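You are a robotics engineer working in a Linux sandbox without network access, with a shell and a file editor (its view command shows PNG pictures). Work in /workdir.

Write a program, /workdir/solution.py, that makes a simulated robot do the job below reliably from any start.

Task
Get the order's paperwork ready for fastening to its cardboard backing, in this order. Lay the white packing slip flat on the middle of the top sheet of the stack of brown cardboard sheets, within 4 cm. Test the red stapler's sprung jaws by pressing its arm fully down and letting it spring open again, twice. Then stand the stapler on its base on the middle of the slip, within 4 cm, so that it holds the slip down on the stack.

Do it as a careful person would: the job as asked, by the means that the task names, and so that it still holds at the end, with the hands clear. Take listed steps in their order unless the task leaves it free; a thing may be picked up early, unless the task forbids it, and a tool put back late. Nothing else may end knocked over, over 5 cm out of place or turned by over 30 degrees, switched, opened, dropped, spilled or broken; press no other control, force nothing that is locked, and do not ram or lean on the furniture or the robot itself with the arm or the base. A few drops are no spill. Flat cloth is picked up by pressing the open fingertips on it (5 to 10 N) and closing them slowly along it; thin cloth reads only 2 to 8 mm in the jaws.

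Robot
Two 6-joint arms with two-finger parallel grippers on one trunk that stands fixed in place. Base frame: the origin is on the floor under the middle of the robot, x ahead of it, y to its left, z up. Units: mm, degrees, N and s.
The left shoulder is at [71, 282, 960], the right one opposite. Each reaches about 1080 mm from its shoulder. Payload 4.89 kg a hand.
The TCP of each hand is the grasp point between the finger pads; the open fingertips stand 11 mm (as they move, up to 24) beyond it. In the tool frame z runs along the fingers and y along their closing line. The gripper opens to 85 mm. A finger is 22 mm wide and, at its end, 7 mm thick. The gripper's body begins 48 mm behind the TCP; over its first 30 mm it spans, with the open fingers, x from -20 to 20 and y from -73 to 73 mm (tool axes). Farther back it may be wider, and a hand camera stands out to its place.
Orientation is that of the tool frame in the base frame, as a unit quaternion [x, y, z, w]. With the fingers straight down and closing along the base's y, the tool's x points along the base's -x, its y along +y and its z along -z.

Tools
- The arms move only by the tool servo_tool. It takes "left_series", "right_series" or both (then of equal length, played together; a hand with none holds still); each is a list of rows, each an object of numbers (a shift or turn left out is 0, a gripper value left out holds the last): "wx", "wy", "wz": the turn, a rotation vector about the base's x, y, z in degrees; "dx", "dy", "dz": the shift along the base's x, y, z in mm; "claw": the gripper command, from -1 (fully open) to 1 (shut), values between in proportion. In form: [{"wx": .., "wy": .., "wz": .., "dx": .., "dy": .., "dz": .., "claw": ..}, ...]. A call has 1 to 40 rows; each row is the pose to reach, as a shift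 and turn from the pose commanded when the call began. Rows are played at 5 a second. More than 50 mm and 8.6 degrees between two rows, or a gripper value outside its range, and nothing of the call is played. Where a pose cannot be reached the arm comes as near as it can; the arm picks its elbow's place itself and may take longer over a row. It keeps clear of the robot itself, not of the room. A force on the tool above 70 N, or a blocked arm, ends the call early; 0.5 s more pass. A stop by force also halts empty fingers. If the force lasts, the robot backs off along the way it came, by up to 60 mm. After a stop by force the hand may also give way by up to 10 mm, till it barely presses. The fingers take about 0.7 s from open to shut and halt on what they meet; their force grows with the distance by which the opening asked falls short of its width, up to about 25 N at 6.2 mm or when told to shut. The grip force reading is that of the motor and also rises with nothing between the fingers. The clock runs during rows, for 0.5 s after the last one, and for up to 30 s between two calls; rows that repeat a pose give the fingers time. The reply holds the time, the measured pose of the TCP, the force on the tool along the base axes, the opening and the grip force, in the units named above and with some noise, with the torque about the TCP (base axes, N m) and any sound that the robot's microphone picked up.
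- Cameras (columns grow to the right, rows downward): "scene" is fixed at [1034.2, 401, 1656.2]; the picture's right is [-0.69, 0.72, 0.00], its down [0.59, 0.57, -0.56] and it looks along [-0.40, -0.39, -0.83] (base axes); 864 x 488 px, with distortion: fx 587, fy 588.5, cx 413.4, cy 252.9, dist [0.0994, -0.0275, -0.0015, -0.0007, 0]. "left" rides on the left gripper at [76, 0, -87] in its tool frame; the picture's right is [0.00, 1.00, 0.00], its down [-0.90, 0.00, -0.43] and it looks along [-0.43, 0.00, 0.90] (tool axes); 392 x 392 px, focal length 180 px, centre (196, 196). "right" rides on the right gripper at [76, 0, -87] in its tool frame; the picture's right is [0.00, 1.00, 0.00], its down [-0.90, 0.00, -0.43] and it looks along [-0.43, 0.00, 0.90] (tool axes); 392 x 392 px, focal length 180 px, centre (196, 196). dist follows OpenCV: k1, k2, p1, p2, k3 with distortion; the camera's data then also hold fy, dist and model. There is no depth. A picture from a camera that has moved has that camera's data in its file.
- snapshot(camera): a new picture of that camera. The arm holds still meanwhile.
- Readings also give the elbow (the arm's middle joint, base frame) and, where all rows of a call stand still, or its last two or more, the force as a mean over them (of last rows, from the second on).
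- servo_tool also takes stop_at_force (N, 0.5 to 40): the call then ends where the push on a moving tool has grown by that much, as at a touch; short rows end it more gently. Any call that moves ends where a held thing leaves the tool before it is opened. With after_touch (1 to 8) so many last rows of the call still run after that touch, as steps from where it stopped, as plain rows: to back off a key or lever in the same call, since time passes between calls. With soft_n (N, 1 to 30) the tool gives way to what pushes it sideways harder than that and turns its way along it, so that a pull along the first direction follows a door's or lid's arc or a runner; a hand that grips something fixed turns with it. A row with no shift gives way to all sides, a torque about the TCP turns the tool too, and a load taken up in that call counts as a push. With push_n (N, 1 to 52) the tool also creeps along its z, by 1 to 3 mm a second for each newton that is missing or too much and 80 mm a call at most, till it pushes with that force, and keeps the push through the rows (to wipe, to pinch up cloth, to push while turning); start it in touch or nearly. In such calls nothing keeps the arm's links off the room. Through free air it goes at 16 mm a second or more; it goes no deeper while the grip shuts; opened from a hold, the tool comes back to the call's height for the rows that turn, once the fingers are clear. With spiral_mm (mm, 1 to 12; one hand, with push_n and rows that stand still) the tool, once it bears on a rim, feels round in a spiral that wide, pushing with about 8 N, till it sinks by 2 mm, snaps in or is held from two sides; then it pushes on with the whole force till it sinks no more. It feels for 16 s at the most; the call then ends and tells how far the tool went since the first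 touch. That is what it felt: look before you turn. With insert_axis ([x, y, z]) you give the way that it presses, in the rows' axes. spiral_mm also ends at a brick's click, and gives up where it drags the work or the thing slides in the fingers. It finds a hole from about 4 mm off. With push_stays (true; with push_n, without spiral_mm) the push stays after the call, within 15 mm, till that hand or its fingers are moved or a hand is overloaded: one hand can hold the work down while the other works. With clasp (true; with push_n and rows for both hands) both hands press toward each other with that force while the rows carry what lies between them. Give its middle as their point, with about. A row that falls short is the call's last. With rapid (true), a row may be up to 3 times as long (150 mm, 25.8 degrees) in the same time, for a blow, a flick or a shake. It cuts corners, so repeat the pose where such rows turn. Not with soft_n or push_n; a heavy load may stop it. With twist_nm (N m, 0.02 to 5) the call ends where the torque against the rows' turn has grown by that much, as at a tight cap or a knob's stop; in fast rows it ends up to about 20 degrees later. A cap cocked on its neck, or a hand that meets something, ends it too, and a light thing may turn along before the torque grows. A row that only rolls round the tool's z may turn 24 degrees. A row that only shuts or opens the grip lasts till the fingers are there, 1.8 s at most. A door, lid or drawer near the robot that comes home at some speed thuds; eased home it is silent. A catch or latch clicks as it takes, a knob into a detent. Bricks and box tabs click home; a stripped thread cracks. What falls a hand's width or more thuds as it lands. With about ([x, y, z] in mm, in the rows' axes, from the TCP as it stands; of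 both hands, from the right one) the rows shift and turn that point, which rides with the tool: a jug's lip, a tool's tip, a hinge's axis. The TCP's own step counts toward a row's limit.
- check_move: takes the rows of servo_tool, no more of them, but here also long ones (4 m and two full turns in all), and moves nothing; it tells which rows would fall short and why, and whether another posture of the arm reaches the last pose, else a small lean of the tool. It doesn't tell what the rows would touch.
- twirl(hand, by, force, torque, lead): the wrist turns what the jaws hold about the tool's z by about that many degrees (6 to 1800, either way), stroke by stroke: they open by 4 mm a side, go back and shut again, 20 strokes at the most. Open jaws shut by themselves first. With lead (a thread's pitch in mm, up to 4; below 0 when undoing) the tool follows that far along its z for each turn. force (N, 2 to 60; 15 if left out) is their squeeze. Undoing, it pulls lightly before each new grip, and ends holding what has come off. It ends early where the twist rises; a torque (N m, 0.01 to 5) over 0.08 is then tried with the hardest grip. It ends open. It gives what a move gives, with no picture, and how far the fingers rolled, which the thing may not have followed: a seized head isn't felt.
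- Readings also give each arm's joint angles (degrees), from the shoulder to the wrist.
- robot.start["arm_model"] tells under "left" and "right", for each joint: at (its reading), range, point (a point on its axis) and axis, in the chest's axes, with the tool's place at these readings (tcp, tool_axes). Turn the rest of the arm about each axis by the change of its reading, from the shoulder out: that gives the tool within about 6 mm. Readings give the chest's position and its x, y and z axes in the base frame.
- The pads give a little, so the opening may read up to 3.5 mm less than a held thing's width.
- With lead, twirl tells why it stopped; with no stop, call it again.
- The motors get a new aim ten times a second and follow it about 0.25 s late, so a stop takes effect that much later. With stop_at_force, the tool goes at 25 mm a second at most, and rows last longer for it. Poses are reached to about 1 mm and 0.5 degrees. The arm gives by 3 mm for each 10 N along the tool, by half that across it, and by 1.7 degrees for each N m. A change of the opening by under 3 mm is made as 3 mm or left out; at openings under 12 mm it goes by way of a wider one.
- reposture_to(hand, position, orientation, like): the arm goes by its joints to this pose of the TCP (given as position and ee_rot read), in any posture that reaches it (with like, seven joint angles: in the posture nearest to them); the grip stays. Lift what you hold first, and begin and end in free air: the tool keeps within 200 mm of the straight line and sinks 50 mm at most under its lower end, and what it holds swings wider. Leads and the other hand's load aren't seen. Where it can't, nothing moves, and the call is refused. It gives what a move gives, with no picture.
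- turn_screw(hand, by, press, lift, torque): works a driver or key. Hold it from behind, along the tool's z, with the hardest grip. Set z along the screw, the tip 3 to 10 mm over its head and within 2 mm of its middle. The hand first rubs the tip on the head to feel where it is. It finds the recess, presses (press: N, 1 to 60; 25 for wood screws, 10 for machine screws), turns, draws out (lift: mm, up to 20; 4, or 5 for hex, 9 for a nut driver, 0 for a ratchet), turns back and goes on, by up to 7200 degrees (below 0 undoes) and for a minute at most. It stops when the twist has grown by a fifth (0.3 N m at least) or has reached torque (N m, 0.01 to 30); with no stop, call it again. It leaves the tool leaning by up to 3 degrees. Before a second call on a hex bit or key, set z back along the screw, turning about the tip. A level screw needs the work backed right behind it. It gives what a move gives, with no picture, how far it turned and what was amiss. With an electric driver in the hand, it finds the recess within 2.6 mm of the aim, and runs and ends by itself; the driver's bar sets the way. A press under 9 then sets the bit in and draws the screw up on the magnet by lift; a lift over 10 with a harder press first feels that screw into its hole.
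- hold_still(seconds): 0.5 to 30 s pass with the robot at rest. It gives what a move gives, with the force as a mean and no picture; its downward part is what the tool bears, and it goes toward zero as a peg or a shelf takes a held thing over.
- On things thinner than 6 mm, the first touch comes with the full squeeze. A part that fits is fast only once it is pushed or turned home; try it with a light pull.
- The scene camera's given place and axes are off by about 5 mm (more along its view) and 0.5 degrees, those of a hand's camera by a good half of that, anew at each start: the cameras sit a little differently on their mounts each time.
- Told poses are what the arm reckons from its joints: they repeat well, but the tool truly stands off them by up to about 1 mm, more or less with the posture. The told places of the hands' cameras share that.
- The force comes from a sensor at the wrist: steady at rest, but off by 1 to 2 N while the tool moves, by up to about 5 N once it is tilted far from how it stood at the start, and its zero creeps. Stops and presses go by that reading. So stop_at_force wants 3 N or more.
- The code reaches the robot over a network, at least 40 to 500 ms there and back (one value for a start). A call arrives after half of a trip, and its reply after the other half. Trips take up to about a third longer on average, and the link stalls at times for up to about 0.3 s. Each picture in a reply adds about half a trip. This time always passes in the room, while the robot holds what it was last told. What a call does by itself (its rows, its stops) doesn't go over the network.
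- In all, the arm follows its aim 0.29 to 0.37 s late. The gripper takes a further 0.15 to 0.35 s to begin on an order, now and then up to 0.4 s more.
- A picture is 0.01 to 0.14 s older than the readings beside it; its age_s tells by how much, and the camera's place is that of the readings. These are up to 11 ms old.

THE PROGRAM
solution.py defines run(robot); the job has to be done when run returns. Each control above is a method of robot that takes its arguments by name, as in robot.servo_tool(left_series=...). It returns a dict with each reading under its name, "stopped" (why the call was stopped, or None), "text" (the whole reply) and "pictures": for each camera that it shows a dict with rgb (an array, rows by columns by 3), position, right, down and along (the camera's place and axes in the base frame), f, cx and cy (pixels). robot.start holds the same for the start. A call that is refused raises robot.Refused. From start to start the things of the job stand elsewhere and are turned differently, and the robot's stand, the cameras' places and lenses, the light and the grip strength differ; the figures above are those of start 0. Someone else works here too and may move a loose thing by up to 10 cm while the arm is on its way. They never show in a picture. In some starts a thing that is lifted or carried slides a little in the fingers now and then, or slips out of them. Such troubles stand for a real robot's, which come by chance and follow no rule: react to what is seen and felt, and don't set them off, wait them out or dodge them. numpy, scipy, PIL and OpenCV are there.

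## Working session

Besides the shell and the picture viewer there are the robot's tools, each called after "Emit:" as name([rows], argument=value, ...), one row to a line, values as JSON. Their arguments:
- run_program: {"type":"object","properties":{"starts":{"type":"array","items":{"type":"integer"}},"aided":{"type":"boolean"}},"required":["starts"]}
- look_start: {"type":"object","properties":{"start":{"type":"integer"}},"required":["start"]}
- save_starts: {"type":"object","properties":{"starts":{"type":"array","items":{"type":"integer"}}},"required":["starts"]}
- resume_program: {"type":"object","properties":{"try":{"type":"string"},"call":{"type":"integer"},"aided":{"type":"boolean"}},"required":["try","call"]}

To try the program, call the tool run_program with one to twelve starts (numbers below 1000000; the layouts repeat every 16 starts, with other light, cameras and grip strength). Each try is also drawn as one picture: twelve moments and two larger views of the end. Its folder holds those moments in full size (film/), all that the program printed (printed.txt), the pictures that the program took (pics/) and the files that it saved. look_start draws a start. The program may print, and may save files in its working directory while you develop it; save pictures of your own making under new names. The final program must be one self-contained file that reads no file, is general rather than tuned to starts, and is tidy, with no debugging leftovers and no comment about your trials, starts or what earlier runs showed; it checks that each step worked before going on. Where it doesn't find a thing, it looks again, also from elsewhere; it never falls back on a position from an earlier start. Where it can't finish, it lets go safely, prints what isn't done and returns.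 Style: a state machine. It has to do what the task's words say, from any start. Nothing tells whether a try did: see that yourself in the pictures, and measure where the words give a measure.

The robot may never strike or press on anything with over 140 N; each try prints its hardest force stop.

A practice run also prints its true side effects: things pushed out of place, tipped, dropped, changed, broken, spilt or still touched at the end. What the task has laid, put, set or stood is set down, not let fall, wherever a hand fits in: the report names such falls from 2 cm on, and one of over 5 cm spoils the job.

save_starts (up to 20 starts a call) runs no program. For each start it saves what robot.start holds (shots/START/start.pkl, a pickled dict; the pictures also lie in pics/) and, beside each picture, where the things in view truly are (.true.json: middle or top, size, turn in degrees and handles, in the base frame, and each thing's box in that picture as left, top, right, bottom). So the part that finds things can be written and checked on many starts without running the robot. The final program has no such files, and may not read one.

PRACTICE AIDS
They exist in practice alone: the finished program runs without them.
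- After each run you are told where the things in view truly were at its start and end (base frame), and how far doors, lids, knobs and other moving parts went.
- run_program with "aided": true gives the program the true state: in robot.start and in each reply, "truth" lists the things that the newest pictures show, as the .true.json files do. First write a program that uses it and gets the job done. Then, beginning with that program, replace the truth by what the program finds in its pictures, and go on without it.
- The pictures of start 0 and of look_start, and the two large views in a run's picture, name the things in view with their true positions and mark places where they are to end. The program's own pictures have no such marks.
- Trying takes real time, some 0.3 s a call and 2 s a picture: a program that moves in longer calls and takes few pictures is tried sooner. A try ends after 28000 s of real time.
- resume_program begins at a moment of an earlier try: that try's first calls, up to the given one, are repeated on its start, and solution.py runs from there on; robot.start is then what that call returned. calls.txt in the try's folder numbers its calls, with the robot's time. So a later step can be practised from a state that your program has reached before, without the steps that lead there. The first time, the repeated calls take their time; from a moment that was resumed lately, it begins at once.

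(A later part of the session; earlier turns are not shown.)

Emit:
run_program(starts=[1,5,10,6,8,9,14,15])

```text
start 1: the program ran to its end; ended at 186 s after 146 calls; force stops 0; side effects: none; picture: runs/013_start1/film.png
truly, at the start (base frame, mm): packing slip middle [438.0, 57.0, 750.0], turned 45.0 degrees; cardboard sheet middle [750.0, 28.0, 757.0], turned -45.0 degrees; stapler arm middle [933.0, -131.0, 791.0], turned to -0.0 degrees (shut 0.0, open 9.0); stapler middle [933.0, -129.0, 766.0], turned -63.0 degrees; cardboard sheet middle [750.0, 28.0, 752.0], turned -45.0 degrees; spent tape roll middle [851.0, 354.0, 769.0], turned 22.0 degrees; tape dispenser guard middle [845.0, 410.0, 776.0], turned to 0.0 degrees (shut 10.0, open 80.0); tape dispenser middle [882.0, 387.0, 775.0], turned -45.0 degrees
truly, at the end (base frame, mm): packing slip middle [746.0, 30.0, 760.0], turned 45.0 degrees; cardboard sheet middle [750.0, 28.0, 757.0], turned -45.0 degrees; stapler arm middle [744.0, 25.0, 801.0], turned to -0.0 degrees (shut 0.0, open 9.0); stapler middle [745.0, 26.0, 776.0], turned -135.0 degrees
truly, parts that move: stapler arm turns from 0 (shut) to 9 (open) degrees: -0 at the start, -0 to 9 on the way, -0 at the end; tape dispenser guard turns from 10 (shut) to 80 (open) degrees: 0 at the start, 0 to 0 on the way, 0 at the end; order carton back flap turns from 0 (shut) to 125 (open) degrees: 104 at the start, 104 to 104 on the way, 104 at the end; order carton right flap turns from 0 (shut) to 125 (open) degrees: 110 at the start, 110 to 110 on the way, 110 at the end; tape dispenser roller turns from 0 (shut) to 360 (open) degrees: -0 at the start, -0 to -0 on the way, -0 at the end
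done: the slip lies on the stack, and the tested stapler stands on it

start 5: the program ran to its end; ended at 183 s after 127 calls; force stops 0; side effects: none; picture: runs/013_start5/film.png
truly, at the start (base frame, mm): packing slip middle [509.0, 198.0, 750.0], turned 45.0 degrees; cardboard sheet middle [820.0, 170.0, 757.0], turned -45.0 degrees; stapler arm middle [1032.0, -60.0, 791.0], turned to -0.0 degrees (shut 0.0, open 9.0); stapler middle [1030.0, -60.0, 766.0], turned 4.0 degrees; cardboard sheet middle [820.0, 170.0, 752.0], turned -45.0 degrees; spent tape roll middle [922.0, 496.0, 769.0], turned 22.0 degrees; tape dispenser guard middle [916.0, 552.0, 776.0], turned to 0.0 degrees (shut 10.0, open 80.0); tape dispenser middle [952.0, 528.0, 775.0], turned -45.0 degrees; tape dispenser roller middle [986.0, 554.0, 775.0], turned to -0.0 degrees (shut 0.0, open 360.0); new tape roll middle [1060.0, 373.0, 767.0], turned -37.0 degrees
truly, at the end (base frame, mm): packing slip middle [828.0, 179.0, 760.0], turned 45.0 degrees; cardboard sheet middle [821.0, 170.0, 757.0], turned -45.0 degrees; stapler arm middle [833.0, 187.0, 801.0], turned to -0.0 degrees (shut 0.0, open 9.0); stapler middle [832.0, 186.0, 776.0], turned 45.0 degrees
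truly, parts that move: stapler arm turns from 0 (shut) to 9 (open) degrees: -0 at the start, -0 to 9 on the way, -0 at the end; tape dispenser guard turns from 10 (shut) to 80 (open) degrees: 0 at the start, 0 to 0 on the way, 0 at the end; tape dispenser roller turns from 0 (shut) to 360 (open) degrees: -0 at the start, -0 to -0 on the way, -0 at the end; order carton back flap turns from 0 (shut) to 125 (open) degrees: 104 at the start, 104 to 104 on the way, 104 at the end; order carton right flap turns from 0 (shut) to 125 (open) degrees: 110 at the start, 110 to 110 on the way, 110 at the end; order carton left flap turns from 0 (shut) to 125 (open) degrees: 97 at the start, 97 to 97 on the way, 97 at the end
setback: the right hand felt no surface at the expected height
setback: the right hand did not get where it should: fell short
setback: the right hand did not get where it should: fell short
done: the slip lies on the stack, and the tested stapler stands on it

start 10: the program ran to its end; ended at 177 s after 135 calls; force stops 0; side effects: none; picture: runs/013_start10/film.png
truly, at the start (base frame, mm): packing slip middle [403.0, 163.0, 750.0], turned 45.0 degrees; cardboard sheet middle [714.0, 134.0, 757.0], turned -45.0 degrees; stapler arm middle [853.0, -6.0, 791.0], turned to -0.0 degrees (shut 0.0, open 9.0); stapler middle [854.0, -6.0, 766.0], turned -149.0 degrees; spent tape roll middle [815.0, 460.0, 769.0], turned 22.0 degrees; cardboard sheet middle [714.0, 134.0, 752.0], turned -45.0 degrees; tape dispenser guard middle [810.0, 516.0, 776.0], turned to 0.0 degrees (shut 10.0, open 80.0); tape dispenser middle [846.0, 493.0, 775.0], turned -45.0 degrees
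truly, at the end (base frame, mm): packing slip middle [717.0, 134.0, 760.0], turned 44.0 degrees; cardboard sheet middle [714.0, 134.0, 757.0], turned -45.0 degrees; stapler arm middle [715.0, 133.0, 801.0], turned to -0.0 degrees (shut 0.0, open 9.0); stapler middle [716.0, 134.0, 776.0], turned -136.0 degrees
truly, parts that move: stapler arm turns from 0 (shut) to 9 (open) degrees: -0 at the start, -0 to 9 on the way, -0 at the end; tape dispenser guard turns from 10 (shut) to 80 (open) degrees: 0 at the start, 0 to 0 on the way, 0 at the end; tape dispenser roller turns from 0 (shut) to 360 (open) degrees: -0 at the start, -0 to -0 on the way, -0 at the end
setback: the right hand did not get where it should: fell short
setback: the right hand did not get where it should: fell short
done: the slip lies on the stack, and the tested stapler stands on it

start 6: the program ran to its end; ended at 181 s after 150 calls; force stops 0; side effects: none; picture: runs/013_start6/film.png
truly, at the start (base frame, mm): packing slip middle [438.0, 57.0, 750.0], turned 45.0 degrees; cardboard sheet middle [750.0, 28.0, 757.0], turned -45.0 degrees; stapler arm middle [935.0, -159.0, 791.0], turned to -0.0 degrees (shut 0.0, open 9.0); stapler middle [936.0, -161.0, 766.0], turned 100.0 degrees; cardboard sheet middle [750.0, 28.0, 752.0], turned -45.0 degrees
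truly, at the end (base frame, mm): packing slip middle [751.0, 34.0, 760.0], turned 45.0 degrees; cardboard sheet middle [750.0, 29.0, 757.0], turned -45.0 degrees; stapler arm middle [752.0, 44.0, 801.0], turned to -0.0 degrees (shut 0.0, open 9.0); stapler middle [751.0, 43.0, 776.0], turned 43.0 degrees
truly, parts that move: stapler arm turns from 0 (shut) to 9 (open) degrees: -0 at the start, -0 to 9 on the way, -0 at the end; tape dispenser guard turns from 10 (shut) to 80 (open) degrees: 0 at the start, 0 to 0 on the way, 0 at the end; tape dispenser roller turns from 0 (shut) to 360 (open) degrees: -0 at the start, -0 to -0 on the way, -0 at the end
done: the slip lies on the stack, and the tested stapler stands on it

start 8: the program ran to its end; ended at 153 s after 105 calls; force stops 0; side effects: none; picture: runs/013_start8/film.png
truly, at the start (base frame, mm): packing slip middle [474.0, 163.0, 750.0], turned 45.0 degrees; cardboard sheet middle [785.0, 134.0, 757.0], turned -45.0 degrees; stapler arm middle [943.0, -93.0, 791.0], turned to -0.0 degrees (shut 0.0, open 9.0); stapler middle [942.0, -93.0, 766.0], turned 7.0 degrees; cardboard sheet middle [785.0, 134.0, 752.0], turned -45.0 degrees
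truly, at the end (base frame, mm): packing slip middle [785.0, 136.0, 760.0], turned 46.0 degrees; cardboard sheet middle [785.0, 134.0, 757.0], turned -45.0 degrees; stapler arm middle [791.0, 137.0, 801.0], turned to -0.0 degrees (shut 0.0, open 9.0); stapler middle [790.0, 136.0, 776.0], turned 46.0 degrees
truly, parts that move: stapler arm turns from 0 (shut) to 9 (open) degrees: -0 at the start, -0 to 9 on the way, -0 at the end; tape dispenser guard turns from 10 (shut) to 80 (open) degrees: 0 at the start, 0 to 0 on the way, 0 at the end; order carton back flap turns from 0 (shut) to 125 (open) degrees: 104 at the start, 104 to 104 on the way, 104 at the end; order carton right flap turns from 0 (shut) to 125 (open) degrees: 110 at the start, 110 to 110 on the way, 110 at the end; order carton left flap turns from 0 (shut) to 125 (open) degrees: 97 at the start, 97 to 97 on the way, 97 at the end
done: the slip lies on the stack, and the tested stapler stands on it

start 9: the program ran to its end; ended at 209 s after 175 calls; force stops 0; side effects: none; picture: runs/013_start9/film.png
truly, at the start (base frame, mm): packing slip middle [403.0, 92.0, 750.0], turned 45.0 degrees; cardboard sheet middle [714.0, 64.0, 757.0], turned -45.0 degrees; stapler arm middle [886.0, -142.0, 791.0], turned to -0.0 degrees (shut 0.0, open 9.0); stapler middle [887.0, -142.0, 766.0], turned -170.0 degrees; spent tape roll middle [815.0, 389.0, 769.0], turned 22.0 degrees; cardboard sheet middle [714.0, 64.0, 752.0], turned -45.0 degrees; tape dispenser guard middle [810.0, 446.0, 776.0], turned to 0.0 degrees (shut 10.0, open 80.0); tape dispenser middle [846.0, 422.0, 775.0], turned -45.0 degrees; tape dispenser roller middle [880.0, 448.0, 775.0], turned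 to -0.0 degrees (shut 0.0, open 360.0); new tape roll middle [954.0, 267.0, 767.0], turned -37.0 degrees
truly, at the end (base frame, mm): packing slip middle [715.0, 67.0, 760.0], turned 45.0 degrees; cardboard sheet middle [714.0, 64.0, 757.0], turned -45.0 degrees; stapler arm middle [713.0, 65.0, 801.0], turned to -0.0 degrees (shut 0.0, open 9.0); stapler middle [714.0, 66.0, 776.0], turned -135.0 degrees
truly, parts that move: stapler arm turns from 0 (shut) to 9 (open) degrees: -0 at the start, -0 to 9 on the way, -0 at the end; tape dispenser guard turns from 10 (shut) to 80 (open) degrees: 0 at the start, 0 to 0 on the way, 0 at the end; tape dispenser roller turns from 0 (shut) to 360 (open) degrees: -0 at the start, -0 to -0 on the way, -0 at the end; order carton back flap turns from 0 (shut) to 125 (open) degrees: 104 at the start, 104 to 104 on the way, 104 at the end; order carton right flap turns from 0 (shut) to 125 (open) degrees: 110 at the start, 110 to 110 on the way, 110 at the end
setback: the right hand felt no surface at the expected height
setback: the right hand did not get where it should: fell short
setback: the right hand did not get where it should: fell short
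done: the slip lies on the stack, and the tested stapler stands on it

start 14: the program ran to its end; ended at 250 s after 185 calls; force stops 0; side effects: none; picture: runs/013_start14/film.png
truly, at the start (base frame, mm): packing slip middle [368.0, 127.0, 750.0], turned 45.0 degrees; cardboard sheet middle [679.0, 99.0, 757.0], turned -45.0 degrees; stapler arm middle [931.0, -156.0, 791.0], turned to -0.0 degrees (shut 0.0, open 9.0); stapler middle [932.0, -156.0, 766.0], turned -147.0 degrees; cardboard sheet middle [679.0, 99.0, 752.0], turned -45.0 degrees; spent tape roll middle [780.0, 425.0, 769.0], turned 22.0 degrees; new tape roll middle [919.0, 303.0, 767.0], turned -37.0 degrees; tape dispenser middle [811.0, 458.0, 775.0], turned -45.0 degrees; tape dispenser guard middle [774.0, 481.0, 776.0], turned to 0.0 degrees (shut 10.0, open 80.0); tape dispenser roller middle [845.0, 483.0, 775.0], turned to -0.0 degrees (shut 0.0, open 360.0)
truly, at the end (base frame, mm): packing slip middle [680.0, 100.0, 760.0], turned 44.0 degrees; cardboard sheet middle [679.0, 99.0, 757.0], turned -45.0 degrees; stapler arm middle [678.0, 98.0, 801.0], turned to -0.0 degrees (shut 0.0, open 9.0); stapler middle [679.0, 99.0, 776.0], turned -137.0 degrees
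truly, parts that move: stapler arm turns from 0 (shut) to 9 (open) degrees: -0 at the start, -0 to 9 on the way, -0 at the end; tape dispenser guard turns from 10 (shut) to 80 (open) degrees: 0 at the start, 0 to 0 on the way, 0 at the end; tape dispenser roller turns from 0 (shut) to 360 (open) degrees: -0 at the start, -0 to -0 on the way, -0 at the end; order carton back flap turns from 0 (shut) to 125 (open) degrees: 104 at the start, 104 to 104 on the way, 104 at the end; order carton left flap turns from 0 (shut) to 125 (open) degrees: 97 at the start, 97 to 97 on the way, 97 at the end; order carton right flap turns from 0 (shut) to 125 (open) degrees: 110 at the start, 110 to 110 on the way, 110 at the end
setback: the right hand did not get where it should: fell short
setback: the right hand did not get where it should: fell short
done: the slip lies on the stack, and the tested stapler stands on it

start 15: the program ran to its end; ended at 238 s after 183 calls; force stops 0; side effects: none; picture: runs/013_start15/film.png
truly, at the start (base frame, mm): packing slip middle [368.0, 127.0, 750.0], turned 45.0 degrees; cardboard sheet middle [679.0, 99.0, 757.0], turned -45.0 degrees; stapler arm middle [882.0, -108.0, 791.0], turned to -0.0 degrees (shut 0.0, open 9.0); stapler middle [882.0, -110.0, 766.0], turned 93.0 degrees; cardboard sheet middle [679.0, 99.0, 752.0], turned -45.0 degrees; order carton back flap middle [1104.0, -248.0, 892.0], turned to 104.0 degrees (shut 0.0, open 125.0); sponge middle [1029.0, -194.0, 766.0]; spent tape roll middle [780.0, 425.0, 769.0], turned 22.0 degrees; tape dispenser guard middle [774.0, 481.0, 776.0], turned to 0.0 degrees (shut 10.0, open 80.0); tape dispenser middle [811.0, 458.0, 775.0], turned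 -45.0 degrees
truly, at the end (base frame, mm): packing slip middle [691.0, 112.0, 760.0], turned 44.0 degrees; cardboard sheet middle [679.0, 99.0, 757.0], turned -45.0 degrees; stapler arm middle [695.0, 116.0, 801.0], turned to -0.0 degrees (shut 0.0, open 9.0); stapler middle [694.0, 115.0, 776.0], turned 44.0 degrees
truly, parts that move: stapler arm turns from 0 (shut) to 9 (open) degrees: -0 at the start, -0 to 9 on the way, -0 at the end; order carton back flap turns from 0 (shut) to 125 (open) degrees: 104 at the start, 104 to 104 on the way, 104 at the end; tape dispenser guard turns from 10 (shut) to 80 (open) degrees: 0 at the start, 0 to 0 on the way, 0 at the end; tape dispenser roller turns from 0 (shut) to 360 (open) degrees: -0 at the start, -0 to -0 on the way, -0 at the end
setback: the right hand did not get where it should: fell short
setback: the right hand did not get where it should: fell short
done: the slip lies on the stack, and the tested stapler stands on it
```

```bash
cd /workdir && wc -l dev/p*.py && cat dev/p2_motion.py
```

```text
  410 dev/p1_vision.py
  239 dev/p2_motion.py
  700 dev/p3_job.py
    7 dev/p4_log.py
 1356 total
# ---------------------------------------------------------------- moving

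Pose = namedtuple("Pose", "position axes")


class Setback(Exception):
    """A step did not work out; the state machine looks afresh and tries again."""


def tool_axes(along, closing):
    closing = closing - along * (closing @ along)
    closing = closing / np.linalg.norm(closing)
    return np.stack([np.cross(closing, along), closing, along], 1)


def upright(yaw):
    """Fingers straight down, with the camera behind them as seen along yaw."""
    return tool_axes(-UP, heading(yaw + 90))


def leaning(axes, toward, angle):
    """Axes with the fingertips swung toward a compass direction."""
    return turn(heading(toward - 90), angle) @ axes


def shifted(pose, shift):
    return Pose(pose.position + shift, pose.axes)


def backed(pose, way):
    return shifted(pose, -way * pose.axes[:, 2])


def carried(pose, thing, goal):
    """The hand's pose once the thing it has hold of has gone to goal."""
    spin = turn(UP, goal.yaw - thing.yaw)
    return Pose(goal.centre + spin @ (pose.position - thing.centre), spin @ pose.axes)


def turn_between(a, b):
    return np.degrees(Rotation.from_matrix(b @ a.T).as_rotvec())


def between(start, poses, step, turn_step):
    """Evenly spaced poses from start through poses."""
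    result = []
    for pose in poses:
        shift, spin = pose.position - start.position, turn_between(start.axes, pose.axes)
        count = int(np.ceil(max(np.linalg.norm(shift) / step, np.linalg.norm(spin) / turn_step, 1)))
        result += [Pose(start.position + shift * share, turn(spin, share) @ start.axes)
                   for share in np.arange(1, count + 1) / count]
        start = pose
    return result


def touching(point, axes, opening=0.0):
    """The pose in which the lowest part of the fingertips is at point."""
    side = np.clip(-axes[2, :2] / 0.15, -1, 1)
    return Pose(point - axes @ [11 * side[0], (opening / 2 + 7) * side[1], fingertip(opening)], axes)


class Arm:
    """Kinematics from the robot's own arm model, for choosing among tool poses."""

    def __init__(self, start, name):
        model = start["arm_model"][name]
        chest, origin = np.array(start["chest axes"]).T, np.array(start["chest position"])
        self.used = [i for i, axis in enumerate(model["axis"]) if any(axis)]
        self.zero = np.array(model["at"])[self.used]
        self.limits = np.array(model["range"])[self.used] + [4, -4]
        self.limits[2, 0] = 14      # never with the elbow quite stretched
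        self.points = np.array(model["point"])[self.used] @ chest.T + origin
        self.axes = np.array(model["axis"])[self.used] @ chest.T
        self.axes /= np.linalg.norm(self.axes, axis=1)[:, None]
        self.tool = Pose(chest @ model["tcp"] + origin, chest @ np.array(model["tool_axes"]).T)

    def forward(self, angles):
        spin, shift, points, axes = np.eye(3), np.zeros(3), [], []
        turns = Rotation.from_rotvec(self.axes * np.radians(angles - self.zero)[:, None]).as_matrix()
        for joint, point, axis in zip(turns, self.points, self.axes):
            points.append(spin @ point + shift)
            axes.append(spin @ axis)
            shift, spin = shift + spin @ (point - joint @ point), spin @ joint
        return Pose(spin @ self.tool.position + shift, spin @ self.tool.axes), np.array(points), np.array(axes)

    def solve(self, pose, angles, floor):
        """Joint angles near the given ones for a pose, with the wrist above floor; else None."""
        for _ in range(20):
            tool, points, axes = self.forward(angles)
            miss = np.append(pose.position - tool.position,
                             300 * np.radians(turn_between(tool.axes, pose.axes)))
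            if np.linalg.norm(miss) < 1:
                return angles if points[2:5, 2].min() > floor else None
            jacobian = np.vstack([np.cross(axes, tool.position - points).T, 300 * axes.T])
            change = np.degrees(jacobian.T @ np.linalg.solve(jacobian @ jacobian.T + 25 * np.eye(6), miss))
            angles = np.clip(angles + change * min(1, 15 / np.abs(change).max()), *self.limits.T)
        return None

    def follows(self, angles, poses, floor):
        angles = np.asarray(angles, float)[self.used]
        for pose in between(self.forward(angles)[0], poses, 80, 20):
            angles = self.solve(pose, angles, floor)
            if angles is None:
                return False
        return True


class Rig:
    """The robot with its newest readings."""

    def __init__(self, robot):
        self.robot, self.readings = robot, dict(robot.start)
        self.scene_shift = np.zeros(3)      # corrects the scene camera's given place

    def call(self, tool, **arguments):
        try:
            reply = getattr(self.robot, tool)(**arguments)
        except self.robot.Refused as refusal:
            raise Setback(f"{tool} was refused: {refusal}") from refusal
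        self.readings.update(reply)
        return reply

    def view(self, camera):
        self.call("snapshot", camera=camera)
        view = View(self.readings, camera)
        if camera == "scene":
            view.position = view.position + self.scene_shift
        return view


class Hand:
    def __init__(self, rig, name):
        self.rig, self.name = rig, name
        self.arm = Arm(rig.robot.start, name)
        shoulder = self.arm.points[0]
        self.home = Pose(shoulder + [340, np.sign(shoulder[1]) * 100, 130], upright(0))
        self.floor = -np.inf        # the wrist's joints stay above this height

    def reading(self, name):
        return self.rig.readings[f"{self.name}_{name}"]

    @property
    def pose(self):
        return Pose(np.array(self.reading("position"), float),
                    Rotation.from_quat(self.reading("ee_rot")).as_matrix())

    @property
    def opening(self):
        return self.reading("opening")

    @property
    def upward_force(self):
        return self.reading("ft_force")[2]

    def bearing(self, point):
        return yaw_of(point - self.arm.points[0])

    def view(self):
        return self.rig.view(self.name)

    def series(self, base, poses, opening=None):
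        rows = []
        for pose in poses:
            values = np.append(pose.position - base.position, turn_between(base.axes, pose.axes))
            rows.append(dict(zip(("dx", "dy", "dz", "wx", "wy", "wz"), map(float, values))))
            if opening is not None:
                rows[-1]["claw"] = 1 - 2 * float(opening) / 85
        return {self.name + "_series": rows}

    def reaches(self, poses):
        """Whether the arm, from its usual posture, can run through poses."""
        return self.arm.follows(self.rig.robot.start[self.name + "_joint angles"], poses, self.floor)

    def can_go(self, poses):
        """Whether the arm can run through poses, clear of the table and of the robot itself."""
        if not self.arm.follows(self.reading("joint angles"), poses, self.floor):
            return False
        rows = self.series(self.pose, between(self.pose, poses, 400, 50)[:40])
        try:
            return "fall short" not in self.rig.robot.check_move(**rows)["text"]
        except self.rig.robot.Refused:
            return False

    def route(self, poses, height):
        """A way over the things on the table and on through poses, or None."""
        here, there = self.pose, poses[0]
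        if gap(here.position, there.position) < 130 and np.linalg.norm(turn_between(here.axes, there.axes)) < 45:
            ways = [[]]
        else:
            ways = []
        rise, descent = (Pose(at_height(p.position, max(p.position[2], height)), p.axes) for p in (here, there))
        middle = (rise.position + descent.position) / 2
        ways += [[rise, descent], [rise, Pose(middle, upright(self.bearing(middle))), descent],
                 [rise, self.home, descent]]
        return next((way + [there] for way in ways if self.can_go(way + list(poses))), None)

    def play(self, poses, opening=None, step=40.0, turn_step=7.0, settle=0, **options):
        """Runs through poses; returns why the robot stopped early, or None."""
        base = self.pose
        rows = between(base, poses, step, turn_step) + [poses[-1]] * settle
        while rows:
            now, rows = rows[:40], rows[40:]
            stopped = self.rig.call("servo_tool", **self.series(base, now, opening), **options)["stopped"]
            if stopped:
                return stopped
            base = now[-1]
        return None

    def go(self, *poses, **options):
        """Runs through poses and makes sure that the hand got there."""
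        stopped = self.play(poses, **options)
        if stopped or np.linalg.norm(self.pose.position - poses[-1].position) > 9:
            raise Setback(f"the {self.name} hand did not get where it should: {stopped or 'fell short'}")

    def grip(self, opening):
        self.play([self.pose], opening=opening, settle=2)

    def weigh(self):
        """The upward force on the hand, as a mean at rest."""
        self.play([self.pose], settle=2)
        return self.upward_force

    def feel(self, pose, force=3.5, step=2.0):
        """Goes slowly toward pose; returns whether the hand met something on the way."""
        return self.play([pose], step=step, stop_at_force=force) is not None

    def touch_down(self, height, spread, force=3.0):
        """Lowers the TCP till it touches, which is expected within spread of height."""
        for _ in range(3):
            here = self.pose
            if not self.feel(Pose(at_height(here.position, height - spread), here.axes), force):
                break
            if self.pose.position[2] < height + spread:
                return self.pose.position[2]
            if here.position[2] - self.pose.position[2] < 1.5:
                break
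        raise Setback(f"the {self.name} hand felt no surface at the expected height")
```

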